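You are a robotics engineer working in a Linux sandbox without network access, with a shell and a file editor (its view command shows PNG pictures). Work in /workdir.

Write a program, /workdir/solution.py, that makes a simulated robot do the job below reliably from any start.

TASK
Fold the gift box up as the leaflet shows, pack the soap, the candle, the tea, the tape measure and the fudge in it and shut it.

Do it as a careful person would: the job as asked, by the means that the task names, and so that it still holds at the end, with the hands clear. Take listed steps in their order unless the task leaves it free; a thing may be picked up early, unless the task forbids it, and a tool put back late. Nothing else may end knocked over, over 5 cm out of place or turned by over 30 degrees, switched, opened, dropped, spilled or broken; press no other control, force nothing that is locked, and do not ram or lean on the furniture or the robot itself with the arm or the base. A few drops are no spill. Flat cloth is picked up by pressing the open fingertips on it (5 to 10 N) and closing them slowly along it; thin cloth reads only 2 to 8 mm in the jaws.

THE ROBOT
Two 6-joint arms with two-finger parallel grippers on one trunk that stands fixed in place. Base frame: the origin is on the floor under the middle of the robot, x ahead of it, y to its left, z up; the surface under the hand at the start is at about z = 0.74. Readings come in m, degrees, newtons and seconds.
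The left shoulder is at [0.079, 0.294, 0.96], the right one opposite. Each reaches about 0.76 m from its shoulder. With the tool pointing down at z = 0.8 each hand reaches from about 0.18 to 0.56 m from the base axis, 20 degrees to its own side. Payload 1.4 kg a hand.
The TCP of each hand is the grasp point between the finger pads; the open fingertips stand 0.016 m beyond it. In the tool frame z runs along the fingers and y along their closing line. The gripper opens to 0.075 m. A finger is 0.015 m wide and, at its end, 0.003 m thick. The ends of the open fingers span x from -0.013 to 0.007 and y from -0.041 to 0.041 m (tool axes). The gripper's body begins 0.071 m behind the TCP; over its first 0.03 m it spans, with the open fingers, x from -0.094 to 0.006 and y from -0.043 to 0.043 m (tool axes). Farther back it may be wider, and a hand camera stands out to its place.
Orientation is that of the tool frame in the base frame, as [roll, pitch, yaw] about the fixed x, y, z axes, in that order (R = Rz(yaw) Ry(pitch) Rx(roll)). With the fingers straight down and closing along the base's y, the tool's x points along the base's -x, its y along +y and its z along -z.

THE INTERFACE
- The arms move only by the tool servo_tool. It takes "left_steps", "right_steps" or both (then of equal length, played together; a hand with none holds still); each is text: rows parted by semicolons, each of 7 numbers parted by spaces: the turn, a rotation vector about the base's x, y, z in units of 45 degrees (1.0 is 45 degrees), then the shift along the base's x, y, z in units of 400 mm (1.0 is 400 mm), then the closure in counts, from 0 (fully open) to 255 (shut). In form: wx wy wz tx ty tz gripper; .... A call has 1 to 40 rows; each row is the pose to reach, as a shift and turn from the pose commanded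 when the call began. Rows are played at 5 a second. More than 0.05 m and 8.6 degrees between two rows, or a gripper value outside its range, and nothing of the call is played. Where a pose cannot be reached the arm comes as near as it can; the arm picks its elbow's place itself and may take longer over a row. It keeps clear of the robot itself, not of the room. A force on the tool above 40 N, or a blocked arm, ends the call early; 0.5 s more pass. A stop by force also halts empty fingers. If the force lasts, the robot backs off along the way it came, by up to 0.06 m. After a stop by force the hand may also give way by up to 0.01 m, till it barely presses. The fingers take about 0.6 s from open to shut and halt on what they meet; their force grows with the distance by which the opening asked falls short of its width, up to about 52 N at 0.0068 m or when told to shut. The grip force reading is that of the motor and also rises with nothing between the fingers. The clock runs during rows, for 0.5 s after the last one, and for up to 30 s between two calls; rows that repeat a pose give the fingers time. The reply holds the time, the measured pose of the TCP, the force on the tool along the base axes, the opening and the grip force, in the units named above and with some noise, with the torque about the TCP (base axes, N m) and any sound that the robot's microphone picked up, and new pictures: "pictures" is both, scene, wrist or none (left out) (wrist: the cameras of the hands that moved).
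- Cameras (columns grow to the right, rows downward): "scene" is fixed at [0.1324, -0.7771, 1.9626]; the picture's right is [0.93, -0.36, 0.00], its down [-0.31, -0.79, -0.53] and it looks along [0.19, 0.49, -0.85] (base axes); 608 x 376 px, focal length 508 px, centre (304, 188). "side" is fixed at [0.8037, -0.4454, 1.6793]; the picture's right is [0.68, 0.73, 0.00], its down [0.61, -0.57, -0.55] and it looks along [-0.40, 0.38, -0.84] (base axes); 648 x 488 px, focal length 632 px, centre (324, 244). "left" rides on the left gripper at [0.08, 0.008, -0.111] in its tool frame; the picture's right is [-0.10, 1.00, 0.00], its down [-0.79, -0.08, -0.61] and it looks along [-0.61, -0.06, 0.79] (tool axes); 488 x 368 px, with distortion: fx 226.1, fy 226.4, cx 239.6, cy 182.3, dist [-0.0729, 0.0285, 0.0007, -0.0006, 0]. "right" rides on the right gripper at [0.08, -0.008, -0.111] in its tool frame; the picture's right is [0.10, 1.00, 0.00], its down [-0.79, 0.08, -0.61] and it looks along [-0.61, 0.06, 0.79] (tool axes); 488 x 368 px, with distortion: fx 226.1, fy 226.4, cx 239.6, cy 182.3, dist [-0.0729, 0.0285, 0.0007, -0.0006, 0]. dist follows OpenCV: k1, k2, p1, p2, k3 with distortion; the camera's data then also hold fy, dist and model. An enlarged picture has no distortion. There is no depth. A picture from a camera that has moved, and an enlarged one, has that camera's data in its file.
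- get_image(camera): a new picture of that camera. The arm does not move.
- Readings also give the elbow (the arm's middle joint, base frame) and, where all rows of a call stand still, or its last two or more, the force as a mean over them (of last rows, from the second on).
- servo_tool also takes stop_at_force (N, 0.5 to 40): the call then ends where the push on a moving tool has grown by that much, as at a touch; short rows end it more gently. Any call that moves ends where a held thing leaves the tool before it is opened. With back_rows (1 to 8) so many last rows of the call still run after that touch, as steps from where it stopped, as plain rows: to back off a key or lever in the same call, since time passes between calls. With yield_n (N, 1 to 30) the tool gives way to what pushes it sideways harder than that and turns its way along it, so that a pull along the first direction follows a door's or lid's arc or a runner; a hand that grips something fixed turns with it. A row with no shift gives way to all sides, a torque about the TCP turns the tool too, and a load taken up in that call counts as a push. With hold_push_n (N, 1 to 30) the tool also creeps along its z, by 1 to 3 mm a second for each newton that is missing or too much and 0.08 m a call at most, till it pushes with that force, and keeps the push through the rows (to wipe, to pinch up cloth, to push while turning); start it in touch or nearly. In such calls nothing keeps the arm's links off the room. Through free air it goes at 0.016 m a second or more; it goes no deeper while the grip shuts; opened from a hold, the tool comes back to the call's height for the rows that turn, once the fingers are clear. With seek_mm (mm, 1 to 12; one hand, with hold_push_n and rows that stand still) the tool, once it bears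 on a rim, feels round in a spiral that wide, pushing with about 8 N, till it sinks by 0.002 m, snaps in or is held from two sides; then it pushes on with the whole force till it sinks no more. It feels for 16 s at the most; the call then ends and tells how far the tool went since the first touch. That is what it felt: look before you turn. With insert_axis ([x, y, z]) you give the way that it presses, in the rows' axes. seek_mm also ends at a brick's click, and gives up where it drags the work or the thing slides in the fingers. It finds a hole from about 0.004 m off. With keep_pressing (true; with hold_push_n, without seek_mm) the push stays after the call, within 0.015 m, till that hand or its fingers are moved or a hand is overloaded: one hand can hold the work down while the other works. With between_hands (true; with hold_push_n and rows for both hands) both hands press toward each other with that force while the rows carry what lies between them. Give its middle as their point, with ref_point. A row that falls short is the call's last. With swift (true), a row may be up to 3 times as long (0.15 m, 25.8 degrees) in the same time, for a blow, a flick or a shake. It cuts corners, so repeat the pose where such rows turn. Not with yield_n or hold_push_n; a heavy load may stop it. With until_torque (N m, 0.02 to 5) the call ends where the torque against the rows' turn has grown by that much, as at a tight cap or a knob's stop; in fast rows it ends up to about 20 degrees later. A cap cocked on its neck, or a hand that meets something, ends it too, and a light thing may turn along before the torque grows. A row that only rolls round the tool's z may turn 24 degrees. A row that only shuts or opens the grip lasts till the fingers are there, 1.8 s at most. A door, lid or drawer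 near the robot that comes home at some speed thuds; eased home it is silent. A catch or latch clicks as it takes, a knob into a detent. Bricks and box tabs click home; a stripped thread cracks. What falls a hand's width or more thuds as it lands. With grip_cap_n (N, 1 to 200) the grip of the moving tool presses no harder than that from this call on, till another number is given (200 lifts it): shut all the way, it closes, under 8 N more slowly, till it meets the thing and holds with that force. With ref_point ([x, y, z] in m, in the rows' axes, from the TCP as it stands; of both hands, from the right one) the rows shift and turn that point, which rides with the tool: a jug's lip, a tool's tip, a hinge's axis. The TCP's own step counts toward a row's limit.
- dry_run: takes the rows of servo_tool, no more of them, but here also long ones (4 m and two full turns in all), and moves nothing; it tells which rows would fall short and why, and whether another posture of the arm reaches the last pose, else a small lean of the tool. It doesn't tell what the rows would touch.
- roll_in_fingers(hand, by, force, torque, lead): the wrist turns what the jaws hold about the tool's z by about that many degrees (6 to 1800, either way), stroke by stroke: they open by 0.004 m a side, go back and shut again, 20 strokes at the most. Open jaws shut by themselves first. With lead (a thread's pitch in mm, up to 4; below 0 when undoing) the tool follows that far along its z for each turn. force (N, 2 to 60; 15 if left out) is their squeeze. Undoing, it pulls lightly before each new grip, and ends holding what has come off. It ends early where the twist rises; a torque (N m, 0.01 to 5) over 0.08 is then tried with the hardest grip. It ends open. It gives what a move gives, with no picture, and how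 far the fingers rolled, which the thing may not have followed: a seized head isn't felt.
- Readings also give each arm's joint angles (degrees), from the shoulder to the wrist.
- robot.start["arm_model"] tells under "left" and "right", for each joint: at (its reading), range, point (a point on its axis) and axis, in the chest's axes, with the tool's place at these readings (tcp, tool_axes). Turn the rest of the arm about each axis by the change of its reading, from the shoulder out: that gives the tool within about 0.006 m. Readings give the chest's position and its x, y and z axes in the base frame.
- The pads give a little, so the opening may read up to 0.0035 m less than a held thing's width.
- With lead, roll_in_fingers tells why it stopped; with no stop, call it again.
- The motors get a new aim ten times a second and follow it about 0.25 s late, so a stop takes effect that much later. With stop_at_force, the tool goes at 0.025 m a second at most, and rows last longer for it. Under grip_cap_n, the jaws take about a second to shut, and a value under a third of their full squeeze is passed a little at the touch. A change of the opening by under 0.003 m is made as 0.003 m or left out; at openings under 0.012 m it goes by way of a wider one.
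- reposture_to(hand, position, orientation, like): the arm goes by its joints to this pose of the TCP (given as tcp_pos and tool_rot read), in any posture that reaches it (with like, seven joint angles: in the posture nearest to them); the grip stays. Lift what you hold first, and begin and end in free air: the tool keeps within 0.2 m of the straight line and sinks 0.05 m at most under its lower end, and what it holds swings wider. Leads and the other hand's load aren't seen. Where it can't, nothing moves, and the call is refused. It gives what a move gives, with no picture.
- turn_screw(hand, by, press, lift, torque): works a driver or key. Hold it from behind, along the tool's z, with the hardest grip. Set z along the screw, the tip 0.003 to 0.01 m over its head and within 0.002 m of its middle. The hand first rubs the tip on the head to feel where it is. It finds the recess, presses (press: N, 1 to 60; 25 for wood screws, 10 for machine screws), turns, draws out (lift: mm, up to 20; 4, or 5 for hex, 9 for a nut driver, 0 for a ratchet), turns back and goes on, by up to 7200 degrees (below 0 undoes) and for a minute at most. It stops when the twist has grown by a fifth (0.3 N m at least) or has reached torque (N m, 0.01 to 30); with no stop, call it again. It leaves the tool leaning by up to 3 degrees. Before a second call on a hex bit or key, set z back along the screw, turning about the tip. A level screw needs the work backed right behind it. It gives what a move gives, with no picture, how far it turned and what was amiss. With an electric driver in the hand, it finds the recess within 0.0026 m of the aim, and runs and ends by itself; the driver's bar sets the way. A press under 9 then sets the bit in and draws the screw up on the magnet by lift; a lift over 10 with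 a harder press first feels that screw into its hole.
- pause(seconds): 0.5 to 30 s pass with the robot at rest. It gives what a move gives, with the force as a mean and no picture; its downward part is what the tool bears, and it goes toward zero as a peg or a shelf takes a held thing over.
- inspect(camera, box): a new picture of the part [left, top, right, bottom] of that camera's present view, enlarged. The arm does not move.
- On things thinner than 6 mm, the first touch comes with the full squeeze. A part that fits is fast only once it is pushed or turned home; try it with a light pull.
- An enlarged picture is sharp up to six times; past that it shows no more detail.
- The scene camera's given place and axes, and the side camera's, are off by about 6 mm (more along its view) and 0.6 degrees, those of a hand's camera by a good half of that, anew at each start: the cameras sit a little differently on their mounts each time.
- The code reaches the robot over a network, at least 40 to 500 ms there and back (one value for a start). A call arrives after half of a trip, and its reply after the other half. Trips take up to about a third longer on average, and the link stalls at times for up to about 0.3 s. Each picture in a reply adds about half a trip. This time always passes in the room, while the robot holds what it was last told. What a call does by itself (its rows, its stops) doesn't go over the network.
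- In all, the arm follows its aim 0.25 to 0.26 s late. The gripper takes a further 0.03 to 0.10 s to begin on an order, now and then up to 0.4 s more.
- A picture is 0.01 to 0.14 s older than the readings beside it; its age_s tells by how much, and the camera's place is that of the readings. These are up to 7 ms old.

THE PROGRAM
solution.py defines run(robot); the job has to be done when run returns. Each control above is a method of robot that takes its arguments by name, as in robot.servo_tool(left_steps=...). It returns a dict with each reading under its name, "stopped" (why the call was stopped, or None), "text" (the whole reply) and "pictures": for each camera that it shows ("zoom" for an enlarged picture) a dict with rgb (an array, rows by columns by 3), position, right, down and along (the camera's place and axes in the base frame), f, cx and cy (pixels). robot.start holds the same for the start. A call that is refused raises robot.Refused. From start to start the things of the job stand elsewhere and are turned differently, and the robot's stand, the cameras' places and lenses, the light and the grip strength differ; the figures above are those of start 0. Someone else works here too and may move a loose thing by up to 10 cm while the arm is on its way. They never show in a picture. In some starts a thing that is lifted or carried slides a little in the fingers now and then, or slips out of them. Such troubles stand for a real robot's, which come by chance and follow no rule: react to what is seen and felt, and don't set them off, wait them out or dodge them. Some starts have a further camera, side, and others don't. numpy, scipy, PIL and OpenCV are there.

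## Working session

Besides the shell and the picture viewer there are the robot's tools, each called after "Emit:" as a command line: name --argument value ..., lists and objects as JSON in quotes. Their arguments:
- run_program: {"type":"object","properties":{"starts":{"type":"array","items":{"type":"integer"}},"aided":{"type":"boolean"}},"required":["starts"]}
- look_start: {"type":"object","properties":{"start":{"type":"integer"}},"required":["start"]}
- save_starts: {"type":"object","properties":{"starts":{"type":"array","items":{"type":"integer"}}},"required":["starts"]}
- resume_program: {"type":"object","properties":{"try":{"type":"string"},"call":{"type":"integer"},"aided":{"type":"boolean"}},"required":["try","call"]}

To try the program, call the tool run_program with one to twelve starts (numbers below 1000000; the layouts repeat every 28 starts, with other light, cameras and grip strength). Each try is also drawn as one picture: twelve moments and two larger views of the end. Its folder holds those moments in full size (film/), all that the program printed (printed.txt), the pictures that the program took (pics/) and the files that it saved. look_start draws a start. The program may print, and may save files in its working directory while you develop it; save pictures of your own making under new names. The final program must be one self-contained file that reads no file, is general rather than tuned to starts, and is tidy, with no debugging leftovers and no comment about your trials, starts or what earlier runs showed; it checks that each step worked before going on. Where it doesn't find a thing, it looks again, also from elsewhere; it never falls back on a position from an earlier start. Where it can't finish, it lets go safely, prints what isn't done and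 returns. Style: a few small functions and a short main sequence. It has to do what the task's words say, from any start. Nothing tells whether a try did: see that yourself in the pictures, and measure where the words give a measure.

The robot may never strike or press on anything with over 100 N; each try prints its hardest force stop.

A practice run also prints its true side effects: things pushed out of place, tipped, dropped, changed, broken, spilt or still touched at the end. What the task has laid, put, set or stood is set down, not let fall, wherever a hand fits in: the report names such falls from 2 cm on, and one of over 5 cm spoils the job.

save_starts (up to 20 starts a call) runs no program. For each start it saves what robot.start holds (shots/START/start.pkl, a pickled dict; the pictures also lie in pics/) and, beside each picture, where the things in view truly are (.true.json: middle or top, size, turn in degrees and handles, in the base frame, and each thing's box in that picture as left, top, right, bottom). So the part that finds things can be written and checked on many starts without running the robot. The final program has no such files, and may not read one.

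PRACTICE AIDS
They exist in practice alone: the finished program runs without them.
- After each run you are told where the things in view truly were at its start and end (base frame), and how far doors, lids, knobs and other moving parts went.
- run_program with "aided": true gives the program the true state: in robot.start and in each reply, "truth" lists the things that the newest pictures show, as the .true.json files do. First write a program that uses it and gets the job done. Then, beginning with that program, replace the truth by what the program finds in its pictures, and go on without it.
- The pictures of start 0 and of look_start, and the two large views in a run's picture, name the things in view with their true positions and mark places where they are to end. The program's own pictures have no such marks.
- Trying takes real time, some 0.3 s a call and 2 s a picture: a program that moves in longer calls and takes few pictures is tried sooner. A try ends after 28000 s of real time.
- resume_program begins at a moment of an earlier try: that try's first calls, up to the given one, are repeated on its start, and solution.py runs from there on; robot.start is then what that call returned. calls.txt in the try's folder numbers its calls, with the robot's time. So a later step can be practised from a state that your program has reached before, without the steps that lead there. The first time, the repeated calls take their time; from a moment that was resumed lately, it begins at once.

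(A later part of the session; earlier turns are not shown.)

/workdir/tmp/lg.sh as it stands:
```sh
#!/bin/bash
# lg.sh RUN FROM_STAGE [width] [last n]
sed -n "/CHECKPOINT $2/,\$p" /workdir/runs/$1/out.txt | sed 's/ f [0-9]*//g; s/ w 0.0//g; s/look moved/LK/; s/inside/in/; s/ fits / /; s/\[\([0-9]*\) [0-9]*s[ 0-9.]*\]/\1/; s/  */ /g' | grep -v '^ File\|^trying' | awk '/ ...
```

```bash
cd /workdir; tmp/lg.sh 092_start61 survey 260 | head -50; echo ======; tmp/lg.sh 092_start70 clear 260 | head -60
```

```text
CHECKPOINT survey 38
 ;park fudge right 11.5 360,-560 ; sees 0.97 ;40 fudge moved -3,0,-0 err 1,-4,-1 z 750 ;42 picked fudge | r 52,-351,4 d -2,2,-4 F -0,1,2 w 35.8 ;47 above | r -21,-484,30 d 1,0,0 F 0,1,0 w 35.8 ;48 down | r -24,-484,4 d -1,0,0 F 1,0,1 w 35.8 ; sees 0.98 ;51 fud
114 LK -1,0,0 317/0 err -1,0,0.0
 ;draw tea score 7.8 -76,25,0 -24,-3,20 53 -45 ; sees 0.96 ;117 tea moved 1,-16,-1 err 1,1,-0 z 750 ;draw tea score 4.1 -76,25,0 -24,7,20 53 -45 ; sees 0.94 ;120 tea moved 0,0,-0 err 1,1,-0 z 750 ; NOTE 124 stopped in row 11 (left hand): the arm was blocked (h
128 LK -0,0,0 319/0 err -1,0,0.0
 ;draw tea score 4.4 -76,25,0 -24,7,20 53 -45 ; sees 0.96 ;131 tea moved 0,-1,1 err 1,0,0 z 750 ; NOTE 135 stopped in row 11 (left hand): the arm was blocked (hand on something outside); the commanded pose is now the measured one [2.8, -1.6, 0.3] [-0.7, -0.6, 
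TROUBLE stopped in row 11 (left hand): the arm was blocked (hand on something outside); the commanded pose is now the measured one

======
CHECKPOINT clear 116
 ; skid 5,4 ;125 pressed RS in 12 to 38 lean 29 | r 112,45,2 d 0,0,-1 F 1,1,27 w 74.8 ;126 closed | r 108,44,3 d -4,-1,1 F -1,1,26 w 59.2 ;127 top RS=11.0 | r 104,44,19 d 4,-1,1 F 4,-0,22 w 44.0
131 LK 4,-1,0 359/1 err 2,-0,-0.1 RS=11.0(-0.1)
 ;136 pressed RS in 18 to 53 lean 30 | r 105,44,5 d -1,-1,2 F -0,-0,25 w 73.9 ;137 closed RS=11.8 | r 99,42,6 d -2,-3,3 F 2,-0,24 w 64.9 ;138 top RS=50.9 | r 96,45,22 d -0,-0,2 F 4,0,23 w 58.3
142 LK 1,0,0 352/3 err 3,-0,-0.1 RS=22.5(-0.3)
 ; skid 5,3 ;150 pressed RS in 21 to 64 lean 29 | r 104,43,4 d 1,-2,1 F 1,0,28 w 74.8 ;151 closed | r 98,41,6 d -1,-4,3 F 2,-1,24 w 63.1 ;152 top RS=64.4 | r 93,43,21 d 0,-2,3 F 4,0,22 w 53.0
156 LK 0,-0,0 344/4 err 2,-1,-0.0 RS=30.5(-0.3)
 ;161 pressed RS in 24 to 76 lean 29 | r 104,47,5 d 4,2,2 F -0,-1,26 w 74.8 ;162 closed | r 97,46,7 d 0,1,4 F 1,0,24 w 62.5 ;163 top RS=68.8 | r 92,48,21 d 5,3,3 F 4,1,23 w 52.4
167 LK 1,0,0 329/3 err 2,-0,-0.1 RS=34.0(+0.0)
 ;172 pressed RS in 25 to 83 lean 30 | r 101,46,4 d 2,1,1 F 1,1,26 w 74.6 ;173 closed RS=37.4 | r 94,45,6 d -0,-0,3 F 0,-0,23 w 60.5 ;174 top RS=75.7 | r 90,46,21 d 6,1,4 F 4,-0,23 w 48.6
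178 LK 0,-0,0 332/1 err 2,-1,-0.1 RS=38.4(-0.1)
 ;183 pressed RS in 28 to 119 lean 30 | r 96,46,5 d -0,1,2 F 1,-1,26 w 75.0 ;184 closed FW=0.8 RS=44.3 | r 89,44,6 d -4,-1,3 F 1,0,24 w 60.9 ;185 top RS=116.2 | r 73,46,14 d 3,1,3 F 5,0,24 w 24.2
189 LK 1,0,0 270/0 err 2,-0,-0.1 RS=61.3(+0.9)
 ;194 pressed RS in 43 to 139 lean 38 | r 80,42,8 d -1,-3,5 F 2,-0,24 w 73.5 ;195 closed RS=64.2 | r 75,40,9 d -2,-5,6 F 1,0,21 w 61.4 ;196 top RBE=-8.4 RFE=-8.4 RS=138.6 | r 58,45,18 d 3,-0,5 F 5,-0,23 w 24.4
200 LK -1,-0,0 394/3 err 1,-0,0.0 RBE=-0.1(+0.3) RS=73.6(-1.5) RFE=-0.2(-0.1)
 ;205 pressed RS in 51 to 156 lean 38 | r 73,43,7 d -1,-2,4 F 0,-1,20 w 74.6 ;206 closed RS=78.4 | r 65,40,9 d -5,-5,6 F 2,0,19 w 60.1 ;207 top RBE=-24.0 RFE=-23.8 RS=147.1 | r 54,44,20 d 9,-1,8 F 4,-1,21 w 21.6
211 LK 0,-0,0 398/2 err 0,-1,-0.1 RBE=-7.0(+0.9) RS=82.3(-1.4) RFE=-6.8(+0.2)
spot [ 0.465 -0.097] 148 score 12.0 (here 1.5)
lead 11/11 by left 91,50,30
 ;215 led RS=80.8 | l 156,54,29 d 1,-2,-1 F -3,1,-1 w 2.0
218 LK 1,-3,0 395/7 err -1,1,0.1
 ;225 pressed RS in 57 to 164 lean 30 | r 65,45,6 d -3,0,3 F 2,1,24 w 74.8 ;226 closed RS=86.9 | r 59,45,6 d -4,-0,3 F 2,0,23 w 62.9 ;227 top RBE=-34.0 RFE=-33.5 RS=150.3 | r 54,47,19 d 14,2,9 F 5,-1,22 w 20.9
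231 LK 2,-2,-0 380/3 err 1,-1,0.1 RS=86.9(-1.4) RBE=-14.8(+0.4) RFE=-14.6(+0.5)
 ;236 pressed LS in 12 to 38 lean 29 | r -110,44,4 d 2,-1,2 F -0,-1,24 w 74.8 ;237 closed | r -106,44,4 d 6,-1,2 F -0,-1,26 w 61.6 ;238 top LS=6.6 | r -103,41,22 d -3,-4,4 F -4,-2,12 w 44.4
242 LK 4,3,0 403/5 err 2,1,-0.1 LS=6.6(+1.2)
 ;247 pressed LS in 18 to 57 lean 36 | r -103,1,4 d 2,1,1 F -0,-1,25 w 74.8 ;248 closed | r -103,-1,7 d -1,-1,4 F -2,-2,19 w 67.3 ;249 top LS=13.5 | r -96,-3,32 d -5,-3,9 F -4,-3,11 w 58.7
253 LK 5,1,0 321/4 err 3,1,0.0 LS=13.5(+7.6)! LFE=0.3(-3.8)
 ;258 pressed LS in 21 to 74 lean 37 | r -104,42,6 d -0,-3,3 F 1,-1,23 w 74.8 ;259 closed LS=16.1 | r -106,40,7 d -6,-5,4 F 0,2,14 w 54.3
262 LK 4,0,0 399/4 err 1,1,0.5 LS=15.4(+0.5) LBE=0.3(-3.2)
 ;267 pressed LS in 19 to 68 lean 38 | r -104,46,5 d 0,1,2 F -2,-2,25 w 74.8 ;268 closed LS=16.5 | r -102,45,6 d -2,-0,3 F 0,-1,18 w 62.9 ;269 top LS=59.0 | r -98,42,27 d -5,-3,5 F -5,-2,15 w 53.0
273 LK 3,0,-0 360/4 err 2,1,0.1 LS=27.4(+3.2) LBE=0.3(-3.1)
 ;278 pressed LS in 24 to 90 lean 38 RS=86.2 | r -98,45,5 d 2,0,2 F 1,1,24 w 74.8 ;279 closed LS=29.8 | r -97,45,6 d -1,-0,3 F -2,-1,18 w 66.2 ;280 top LS=78.2 | r -89,41,25 d -7,-4,5 F -6,-1,15 w 45.5
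284 LK 10,0,0 348/3 err 2,1,-0.1 LS=38.2(+3.1)
 ; skid 5,1 ;292 pressed LS in 29 to 125 lean 38 | r -93,49,5 d 2,4,2 F -2,-2,26 w 75.0 ;293 closed LS=47.8 | r -89,47,6 d 2,2,3 F -1,-2,18 w 61.8 ;294 top LS=127.4 | r -72,43,18 d -4,-2,5 F -2,1,22 w 21.1
298 LK -0,-0,-0 340/5 err 2,1,0.1 LS=65.5(-0.3)
 ;303 pressed LS in 45 to 142 lean 38 | r -77,45,6 d 2,0,3 F -1,-1,26 w 73.7 ;304 closed LS=72.2 | r -72,46,6 d 3,1,3 F -0,1,19 w 60.7 ; NOTE 305 stopped in row 25 (right hand): the held thing left the tool; the commanded pose is now the measured one [0.2, -0.
311 LK 23,-1,1 260/3 err 1,0,0.3
 ;316 pressed LS in 53 to 162 lean 37 FW=0.1 LBE=-1.0 LFE=-0.9 LS=17.2 | r -74,47,5 d -3,2,2 F 0,-1,29 w 75.0 ;317 closed LS=41.5 | r -70,44,6 d -3,-1,3 F -1,-1,20 w 62.3 ;318 top | r -47,40,16 d -5,-5,5 F -2,1,22 w 16.3
322 LK -21,-3,-4 335/4 err 1,-1,-0.2 LS=41.6(+3.5)
 ;327 pressed LS in 31 to 126 lean 38 LBE=0.1 LFE=-0.1 LS=1.2 | r -92,42,5 d 0,-3,2 F 0,0,28 w 74.1 ;328 closed | r -88,43,6 d 1,-2,3 F -2,-2,19 w 62.3 ;329 top LS=22.9 | r -67,39,17 d -1,-6,4 F -3,0,23 w 22.4
333 LK 8,2,3 328/8 err 3,-0,0.1 LS=22.9(+12.2)! LFE=0.0(-3.7)
 ;338 pressed LS in 26 to 126 lean 38 LS=0.3 | r -96,48,4 d 3,3,1 F -1,-3,26 w 75.0 ;339 closed | r -90,47,6 d 4,2,3 F 0,-1,19 w 60.7 ;340 top LS=21.2 | r -70,44,16 d -1,-1,4 F -2,-1,21 w 18.7
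344 LK -5,-0,-0 325/19 err 2,-1,-0.1 LS=21.2(+24.8)! LFE=0.2(-5.4)
 ;349 pressed LS in 32 to 127 lean 38 LS=1.2 | r -90,47,6 d 3,2,3 F -1,-1,25 w 75.0 ;350 closed | r -84,47,6 d 4,2,3 F 2,1,18 w 60.7 ;351 top LS=21.0 | r -66,44,19 d -0,-1,5 F -2,1,21 w 24.9
355 LK -6,0,0 329/22 err 3,-1,0.2 LS=21.0(+27.3)! LFE=0.2(-6.6)!
 ;360 pressed LS in 33 to 125 lean 38 LS=0.8 | r -90,44,5 d 1,-1,2 F 1,-2,26 w 75.0 ;361 closed | r -85,45,6 d 2,-0,3 F -2,-3,20 w 61.6 ;362 top LS=20.7 | r -66,41,19 d -2,-4,5 F -2,2,21 w 26.8
366 LK -7,-2,-0 322/25 err 2,-1,0.1 LS=20.7(+29.3)! LFE=0.4(-7.9)!
 ;371 pressed LS in 34 to 127 lean 38 LS=1.8 | r -90,43,6 d -0,-2,3 F 1,-1,27 w 75.0 ;372 closed | r -85,43,6 d 1,-2,3 F -2,-2,19 w 60.5 ;373 top LS=20.7 | r -66,40,19 d -3,-5,5 F -4,-0,15 w 25.7
377 LK -4,-1,-0 318/24 err 2,-1,0.0 LS=20.7(+30.3)! LFE=0.4(-9.3)!
 ;382 pressed LS in 35 to 128 lean 38 LS=1.3 | r -89,44,6 d 0,-1,3 F 0,0,27 w 75.0 ;383 closed | r -83,44,6 d 2,-1,3 F -1,-2,18 w 60.5 ;384 top LS=20.7 | r -65,41,19 d -2,-4,5 F -1,0,20 w 25.3
388 LK -4,-0,-0 309/24 err 2,-1,0.0 LS=20.7(+31.5)! LFE=0.4(-10.4)!
 ;393 pressed LS in 36 to 126 lean 38 LS=1.4 | r -89,-2,6 d -1,-2,3 F 2,-1,27 w 75.0 ;394 closed LS=0.6 | r -85,-3,8 d -0,-3,5 F 0,-1,18 w 61.2 ;395 top LS=20.7 | r -66,-6,22 d -3,-6,8 F -5,-2,11 w 28.2
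399 LK -3,-1,-1 275/17 err 1,-0,0.5 LS=20.7(+30.9)! LFE=0.4(-10.5)!
 ;404 pressed LS in 35 to 125 lean 38 LS=1.5 | r -88,42,5 d 1,-3,2 F -0,0,27 w 75.0 ;405 closed | r -83,43,6 d 2,-2,3 F -1,-2,20 w 60.5 ;406 top LS=20.7 | r -65,39,20 d -2,-6,5 F -4,-2,17 w 27.5
410 LK -3,-2,-0 310/24 err 2,-1,0.1 LS=20.7(+32.2)! LFE=0.4(-11.0)!
 ; skid -4,-3 ;418 pressed LS in 36 to 126 lean 38 LS=3.0 | r -90,-1,7 d -2,-1,4 F 0,-1,26 w 75.0 ;419 closed | r -84,-2,8 d -0,-2,5 F -0,0,20 w 60.5 ;420 top LS=20.7 | r -66,-4,23 d -4,-4,9 F -4,-2,11 w 27.1
424 LK -4,-2,-1 288/17 err 2,-1,-0.1 LS=20.7(+31.9)! LFE=0.4(-10.9)!
spot [ 0.429 -0.097] 148 score 12.0 (here 9.6)
lead 11/11 by left 89,50,30
 ;429 led RS=83.6 | l 116,77,30 d -1,-1,-0 F -3,1,-1 w 2.2
```

```bash
cd /workdir; cat dev/sight.py; cat tmp/show.py tmp/t1.py
```

```text
# ---------------------------------------------------------------- fitting the box, and the robot's own errors, to pictures

NAMES = list(PANELS)
STAND, SCENE, BOX, ANGLES, WOBBLE = slice(0, 3), slice(27, 33), slice(33, 36), slice(36, 36 + len(NAMES)), slice(-6, None)
OFFSET = {'left': slice(3, 9), 'right': slice(15, 21)}
MOUNT = {'left': slice(9, 15), 'right': slice(21, 27)}
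SPREAD = np.r_[.015, .02, .02, ([.02, .02, .02, .04, .04, .04] + [.003, .003, .006] + [.007] * 3) * 2, [.015] * 3, [.015] * 3,
               .02, .02, 3, [.01] * len(NAMES), [.002] * 6]
RANGE = {'FW': 110, 'IW': 93, 'BW': 110, 'LID': 110}


def blank_map():
    """Which panel covers each half millimetre of the flat blank, counted from 1."""
    image = np.zeros((1400, 700), np.uint8)
    for k, name in enumerate(NAMES):
        cv2.fillPoly(image, [np.int32(np.round((np.array(PANELS[name][3]) + (175, 250)) * 2))], k + 1)
    return image


BLANK = blank_map()


def panel_at(P):
    i, j = (np.clip(np.round((P[..., k] + low) * 2000), 0, size - 1).astype(int) for k, low, size in ((1, .25, 1400), (0, .175, 700)))
    return BLANK[i, j].astype(int) - 1


def edge_marks(step=.005):
    """Points on the panels' edges: panel, place and direction in its frame, and whether the card is cut there."""
    marks = []
    for k, name in enumerate(NAMES):
        for a, b in zip(SHAPES[name], np.roll(SHAPES[name], -1, 0)):
            n, along = int(norm(b - a) / step), (b - a) / norm(b - a)
            for p in a + np.outer((np.arange(n) + .5) / max(n, 1), b - a):
                marks.append((k, p, along, panel_at(apply(HINGES[name], p + .001 * np.cross(along, (0, 0, 1)))) < 0))
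    return [np.array(part) for part in zip(*marks)]


MARK_PANEL, MARK_PLACE, MARK_ALONG, MARK_CUT = edge_marks()
OUTLINES = [along_edges(shape, .03) for shape in SHAPES.values()]
THICK, CUTW, PRIOR = 3, 10, 40


def family(name):
    return [name] + [child for other in NAMES if PANELS[other][0] == name for child in family(other)]


def stand_pose(x):
    return shift(.3, 0, x[..., 0]) @ pose(R=rot('x', x[..., 1]) @ rot('y', x[..., 2])) @ shift(-.3, 0, -.74)


def panel_poses(x):
    angles = dict(zip(NAMES, np.moveaxis(x[..., ANGLES], -1, 0)))
    frames = folded({**angles, 'WT': angles['IW']})
    return planar(*np.moveaxis(x[..., BOX], -1, 0))[..., None, :, :] @ np.stack(np.broadcast_arrays(*frames.values()), -3)


class Sight:
    """A Kalman filter on the errors of the arms and cameras, the box's place and the angles of its creases."""

    def __init__(self, start):
        self.x, self.P = np.zeros(len(SPREAD)), np.diag(SPREAD ** 2)
        self.mounts = {hand: inv(fk(hand, joints(hand, start))) @ camera_pose(start['pictures'][hand]) for hand in SIDE}

    def loosen(self, part, spread):
        self.P[part, part] += np.diag(np.broadcast_to(spread, self.x[part].shape) ** 2)

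    def camera(self, view, x=None):
        x = self.x if x is None else x
        if view.camera == 'scene':
            at = pose(view.given[:3, 3] - (0, 0, .74))
            return at @ twist(x[..., SCENE] + x[..., WOBBLE] * (1, 1, 1, .3, .3, .3)) @ pose(R=view.given[:3, :3])
        q = view.q + x[..., OFFSET[view.camera]] + x[..., WOBBLE]
        return stand_pose(x) @ fk(view.camera, q) @ self.mounts[view.camera] @ twist(x[..., MOUNT[view.camera]])

    def edges(self, view, x, marks, face=None):
        """Where the marks show on the faces that look at the camera, the outward direction there, and which faces those are."""
        C, F = self.camera(view, x), panel_poses(x)
        if face is None:
            face = np.sign(((C[..., None, :3, 3] - F[..., :3, 3]) * F[..., :3, 2]).sum(-1))[..., MARK_PANEL[marks]]
        F = F[..., MARK_PANEL[marks], :3, :]
        P, along = F[..., 3] + face[..., None] * CARD / 2 * F[..., 2], 0
        for k in (0, 1):
            P, along = P + F[..., k] * MARK_PLACE[marks, k, None], along + F[..., k] * MARK_ALONG[marks, k, None]
        uv = view.project(C, P)
        way = view.project(C, P + .001 * along) - uv
        return uv, way[..., ::-1] * (-1, 1) * (face / (norm(way) + 1e-9))[..., None], face

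    def first_hit(self, view, x, uv):
        """The panel that is seen at each pixel, or -1."""
        C, F = self.camera(view, x), panel_poses(x)
        eye, rays = apply(inv(F), C[:3, 3])[:, None], view.rays(C, uv) @ F[:, :3, :3]
        depth = (np.sign(eye[..., 2]) * CARD / 2 - eye[..., 2]) / (rays[..., 2] + 1e-12)
        hits = panel_at(apply(np.array(list(HINGES.values())), eye + depth[..., None] * rays)) == np.arange(len(F))[:, None]
        return np.where((hits & (depth > 0)).any(0), np.where(hits & (depth > 0), depth, 9).argmin(0), -1)

    def in_view(self, view, x, without=()):
        """The marks where teal should be seen to end, and whether the table or only the card's cut edge lies beyond."""
        marks = np.flatnonzero(~np.isin(MARK_PANEL, [NAMES.index(name) for name in without]))
        uv, out, face = self.edges(view, x, marks)
        cut = ((self.edges(view, x, marks, -face)[0] - uv) * out).sum(-1) * MARK_CUT[marks]
        free = self.first_hit(view, x, uv + 3 * out) < 0
        keep = (self.first_hit(view, x, uv - 1.5 * out) == MARK_PANEL[marks]) & (free | (cut > 1.2))
        keep &= ((uv > 4) & (uv < view.size - 5)).all(-1)
        return marks[keep], free[keep]

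    def absorb(self, view, without=()):
        """Move the estimate till the marks lie on the picture's edges. Counts for each panel the marks that fit and those belied."""
        self.x[WOBBLE] = self.P[WOBBLE] = self.P[:, WOBBLE] = 0
        self.loosen(WOBBLE, SPREAD[WOBBLE])
        x, steps, known = self.x, np.sqrt(self.P.diagonal()) * 1e-3, np.linalg.inv(self.P)
        for shrink in (1, .7, .5, .3, .2, .1, .05, 0):
            marks, free = self.in_view(view, x, without)
            uv, out, face = self.edges(view, x, marks)
            H = ((self.edges(view, x + np.diag(steps), marks, face)[0] - uv) * out).sum(-1).T / steps
            reach = np.minimum(2 * np.sqrt((H @ self.P * H).sum(1)), 40) * shrink + 1.5
            miss, found = edge_near(view, uv, out, reach)
            step = 0 * x
            for _ in range(4):
                weight = found / (1.2 + reach / 1.5) ** 2 / (1 + ((miss - H @ step) / (.4 + reach / 4)) ** 2)
                P = np.linalg.inv(known + H.T * weight @ H)
                step = self.x - x + P @ (H.T @ (weight * (miss + H @ (x - self.x))))
            x = x + step
        self.x, self.P = x, P
        fits = found & (abs(miss - H @ step) < 1.3)
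        belied = ~fits & ((sample(view.warm, uv - 3 * out) > .7) | (free & (sample(view.teal, uv + 3 * out) > .7)))
        view.x, view.fits, view.belied = x, marks[fits], marks[belied]
        return np.array([np.bincount(MARK_PANEL[marks[which]], minlength=len(NAMES)) for which in (fits, belied)])

    def absorb_tips(self, views):
        """Learn how a hand's camera sits from where it shows the open fingertips."""
        def shown(x):
            return views[0].project(self.mounts[views[0].camera] @ twist(x[..., MOUNT[views[0].camera]]), [(.005, y, .016) for y in (-.0395, .0395)])
        image, uv = np.median([view.green for view in views], 0), shown(self.x)
        miss = ([tip_near(image, p) for p in uv] - uv).ravel()
        H = (shown(self.x + 1e-6 * np.eye(len(self.x))) - uv).reshape(-1, 4).T / 1e-6
        trust = np.linalg.inv(H @ self.P @ H.T + .16 * np.eye(4))
        log('  tips', miss, miss @ trust @ miss)
        if miss @ trust @ miss < 40:
            gain = self.P @ H.T @ trust
            self.x, self.P = self.x + gain @ miss, self.P - gain @ H @ self.P

    def mismatch(self, view, X, names):
        """For each state, the pixels that belie it: teal beside the card, wood on a face, and plain teal on the cut edges of these panels."""
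        C, F = self.camera(view, view.x), panel_poses(X)
        outlines = [np.int32(8 * view.project(C, apply(F[:, k, None] @ shift(z=np.array([-.5, .5]) * CARD), P))) for k, P in enumerate(OUTLINES)]
        middles = np.array([apply(F[:, k], P.mean(0)) for k, P in enumerate(OUTLINES)])
        order = np.argsort(-norm(middles - C[:3, 3]) - (middles[..., 2] < .006), 0).T
        marks = np.flatnonzero(MARK_CUT & np.isin(MARK_PANEL, [NAMES.index(name) for name in names]))
        uv, out, face = self.edges(view, X, marks)
        across = self.edges(view, X, marks, -face)[0] - uv
        plain = sample(cv2.erode(view.teal, np.ones((5, 5))), uv + across / 2) * ((across * out).sum(-1) > 2)
        counts = []
        for i in range(len(X)):
            image = np.zeros(view.teal.shape, np.uint8)
            for k in order[i].tolist():
                cv2.fillPoly(image, outlines[k][i, :1], 255, shift=3)
                cv2.polylines(image, outlines[k][i], True, k + 1, THICK, shift=3)
            shown = image[tuple(np.int32(uv[i] + .5).clip(0, view.size - 1).T[::-1])] == MARK_PANEL[marks] + 1
            counts.append(np.vdot(view.teal, image == 0) + np.vdot(view.warm, image == 255) + CUTW * plain[i, shown].sum())
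        return np.array(counts)

    def scan(self, views, name, before):
        """Set a crease to the angle that the pictures belie least, between the one it had before and the one expected."""
        k = ANGLES.start + NAMES.index(name)
        expected, step = self.expected[k], 1 if name in ('IW', 'BW', 'LID') else 2
        angles = expected + np.arange(min(before - expected, 0) // step * step - 12 * step, max(before - expected, 0) + 12.1 * step, step)
        angles = angles[angles > (-35 if name[-1] == 'E' else -2 * step)]
        cost = PRIOR * np.log1p(((angles - expected) / (2.5 * step)) ** 2)
        for view in views:
            X = np.tile(view.x, (len(angles), 1))
            X[:, ANGLES], X[:, k] = self.x[ANGLES], angles
            cost += self.mismatch(view, X, family(name))
        self.x[k] = angles[cost.argmin()]

    def expect(self, box, angles, slid):
        """Start from this guess at the box. What is known of the robot stays as it is."""
        self.x[BOX] = *box[:2, 3], heading(box)
        self.x[ANGLES] = [(angles['WT'] + angles['IW']) / 2 if name == 'IW' else angles[name] for name in NAMES]
        self.P, self.expected = np.diag(SPREAD ** 2) * 1e-4, self.x.copy()
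        self.loosen(BOX, (slid, slid, 250 * slid))
        flat = [name in ('base', 'WT') or abs(angles[name]) < .5 and name[-1] != 'E' for name in NAMES]
        self.loosen(ANGLES, np.where(flat, 0, [2 if name in RANGE else 4 for name in NAMES]))

    def likeliest(self, view, box, states):
        """Of these sets of angles, the one that a picture belies least."""
        X = []
        for angles in states:
            self.expect(box, angles, .01)
            X.append(self.x.copy())
        view.x = self.x
        counts = self.mismatch(view, np.array(X), ['LF']); log('  lid', I_(counts))
        return states[counts.argmin()]

    def follow(self, views, turned):
        """Fit the box by the panels that were left alone, find the turned ones, given with their former angles, and fit it all together."""
        P = self.P.copy()
        for view in views:
            self.absorb(view, [part for name in turned for part in family(name)])
        P[BOX, BOX] = np.diag([.003, .003, 1]) ** 2
        for _ in range(3):
            for name in [*turned, *turned][:2 * len(turned) - 1]:
                self.scan(views, name, turned[name])
            self.P = P.copy()
            fits, belied = self.counts = sum(self.absorb(view) for view in views)
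            turned = {name: angle for name, angle, good, bad in zip(NAMES, self.x[ANGLES], fits, belied) if bad > 4 + good / 3 and name not in ('base', 'WT')}
            if not turned:
                break
        return fits.sum(), belied.sum()


def edge_near(view, uv, out, reach):
    """How far outward of each point teal gives way to wood or a cut edge, and whether it does within reach."""
    s = np.arange(-np.ceil(1.5 * reach.max(initial=1)) - 5, np.ceil(1.5 * reach.max(initial=1)) + 5.1, .5)
    teal, yellow, green = np.moveaxis(sample(view.maps, uv[:, None] + s[:, None] * out[:, None]), -1, 0)

    def at(values, d):
        return values[:, 10 + d:len(s) - 10 + d]
    light = at(green, -4) + 10
    drop = (at(teal, -2) - at(teal, 2)) / light
    real = (at(teal, -4) > .3 * light) & (np.max([at(yellow, d) for d in (2, 4, 6, 9)], 0) > .1 * light) & (at(green, 10) > 0)
    peak = real & (drop > .12) & (drop >= np.roll(drop, 1, 1)) & (drop >= np.roll(drop, -1, 1))
    s = s[10:-10]
    worth = np.where(peak & (abs(s) <= 1.5 * reach[:, None]), np.minimum(drop, .35) * np.exp(-(s / reach[:, None]) ** 2), 0)
    k, rows = worth.argmax(1).clip(1, len(s) - 2), np.arange(len(uv))
    a, b, c = (drop[rows, k + d] for d in (-1, 0, 1))
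    return s[k] + .25 * np.clip((a - c) / np.minimum(a - 2 * b + c, -1e-6), -1, 1), worth.max(1, initial=0) > 0


def tip_near(image, uv):
    """The top of the dark wedge near a pixel."""
    X, Y = np.meshgrid(uv[0] + np.arange(-14, 14, .2), uv[1] + np.arange(-12, 20, .2))
    patch = sample(image, vec(X, Y))
    parts = cv2.connectedComponents(np.uint8(patch < (np.percentile(patch[-25:], 8) + np.median(patch[:50])) / 2))[1]
    finger = parts == parts[-1, patch[-1].argmin()]
    top = finger.any(1).argmax()
    return X[top:top + 10][finger[top:top + 10]].mean(), Y[top, 0]
"""show.py RUN CALL... : re-run the look ending at these calls and draw it"""
exec(open('/workdir/tmp/vl.py').read())
V=load(sys.argv[1]); ims=[]
for c in map(int,sys.argv[2:]):
    ds=[d for d in V if d['n']<=c][-2:]; d=ds[0]; hand,turned,slid=d['tag']
    S=mksight(d); views=[mkview(e) for e in ds]
    S.expect(d['box'],d['angles'],min(slid,.02))
    print(c,S.follow(views,{n:d['angles'][n] for n in turned}), S.x[BOX], dict(zip(NAMES,S.x[ANGLES].round())))
    print(dict(zip(NAMES,zip(*S.counts.tolist()))))
    ims+=[draw(S,v) for v in views]
sheet(ims)
exec(open('/workdir/tmp/vl.py').read())
def job_at(run, cp):
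    g=Job.__new__(Job); g.arms={h:Arm.__new__(Arm) for h in SIDE}; g.sight=Sight.__new__(Sight)
    restore(g,base64.b64encode(open('/workdir/runs/%s/cp_%s.pkl'%(run,cp),'rb').read())); return g
if __name__=='__main__':
  for run,cp in (('088_start7',615),('088_start6',630)):
    g=job_at(run,cp); print({k:round(v,1) for k,v in g.angles.items()})
    W=strokes(g,'RLW'); print(len(W))
    for w in W[::2][:6]:
        s=w.stroke; print(np.round(s.inner,3), s.steps[0], s.steps[-1], max(s.steps,key=lambda t:t[::-1]), round(w.cost,1), np.round(w.poses(np.eye(4))[:,:3,3],3).tolist())
    print(len(wall_grips(g)), find_spot(g,[W])[1], find_spot(g,[])[1])
```

```bash
cd /workdir; python3 tmp/show.py 092_start70 311 322 333 344 2>&1 | tail -5
```

```text
{'base': (0, 0), 'FW': (2, 0), 'WT': (2, 0), 'IW': (75, 0), 'BW': (1, 0), 'LID': (0, 1), 'LF': (0, 0), 'RS': (86, 0), 'RFE': (27, 2), 'RBE': (16, 0), 'RLW': (0, 1), 'LS': (36, 0), 'LFE': (23, 0), 'LBE': (17, 1), 'LLW': (0, 0)}
333 (np.int64(304), np.int64(19)) [  0.4325  -0.0753 149.5864] {'base': np.float64(0.0), 'FW': np.float64(0.0), 'WT': np.float64(0.0), 'IW': np.float64(0.0), 'BW': np.float64(-0.0), 'LID': np.float64(-0.0), 'LF': np.float64(0.0), 'RS': np.float64(85.0), 'RFE': np.float64(-15.0), 'RBE': np.float64(-15.0), 'RLW': np.float64(-0.0), 'LS': np.float64(49.0), 'LFE': np.float64(-5.0), 'LBE': np.float64(-0.0), 'LLW': np.float64(0.0)}
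{'base': (0, 0), 'FW': (9, 0), 'WT': (3, 0), 'IW': (75, 0), 'BW': (0, 0), 'LID': (0, 1), 'LF': (10, 0), 'RS': (92, 0), 'RFE': (41, 8), 'RBE': (15, 0), 'RLW': (0, 0), 'LS': (33, 0), 'LFE': (18, 10), 'LBE': (8, 0), 'LLW': (0, 0)}
344 (np.int64(325), np.int64(19)) [  0.437   -0.0775 149.4492] {'base': np.float64(0.0), 'FW': np.float64(0.0), 'WT': np.float64(0.0), 'IW': np.float64(0.0), 'BW': np.float64(-0.0), 'LID': np.float64(-0.0), 'LF': np.float64(0.0), 'RS': np.float64(85.0), 'RFE': np.float64(-15.0), 'RBE': np.float64(-15.0), 'RLW': np.float64(-0.0), 'LS': np.float64(46.0), 'LFE': np.float64(-5.0), 'LBE': np.float64(-1.0), 'LLW': np.float64(0.0)}
{'base': (0, 0), 'FW': (9, 0), 'WT': (3, 1), 'IW': (78, 0), 'BW': (0, 0), 'LID': (0, 1), 'LF': (6, 0), 'RS': (94, 0), 'RFE': (42, 9), 'RBE': (14, 0), 'RLW': (0, 0), 'LS': (48, 0), 'LFE': (24, 8), 'LBE': (7, 0), 'LLW': (0, 0)}
```

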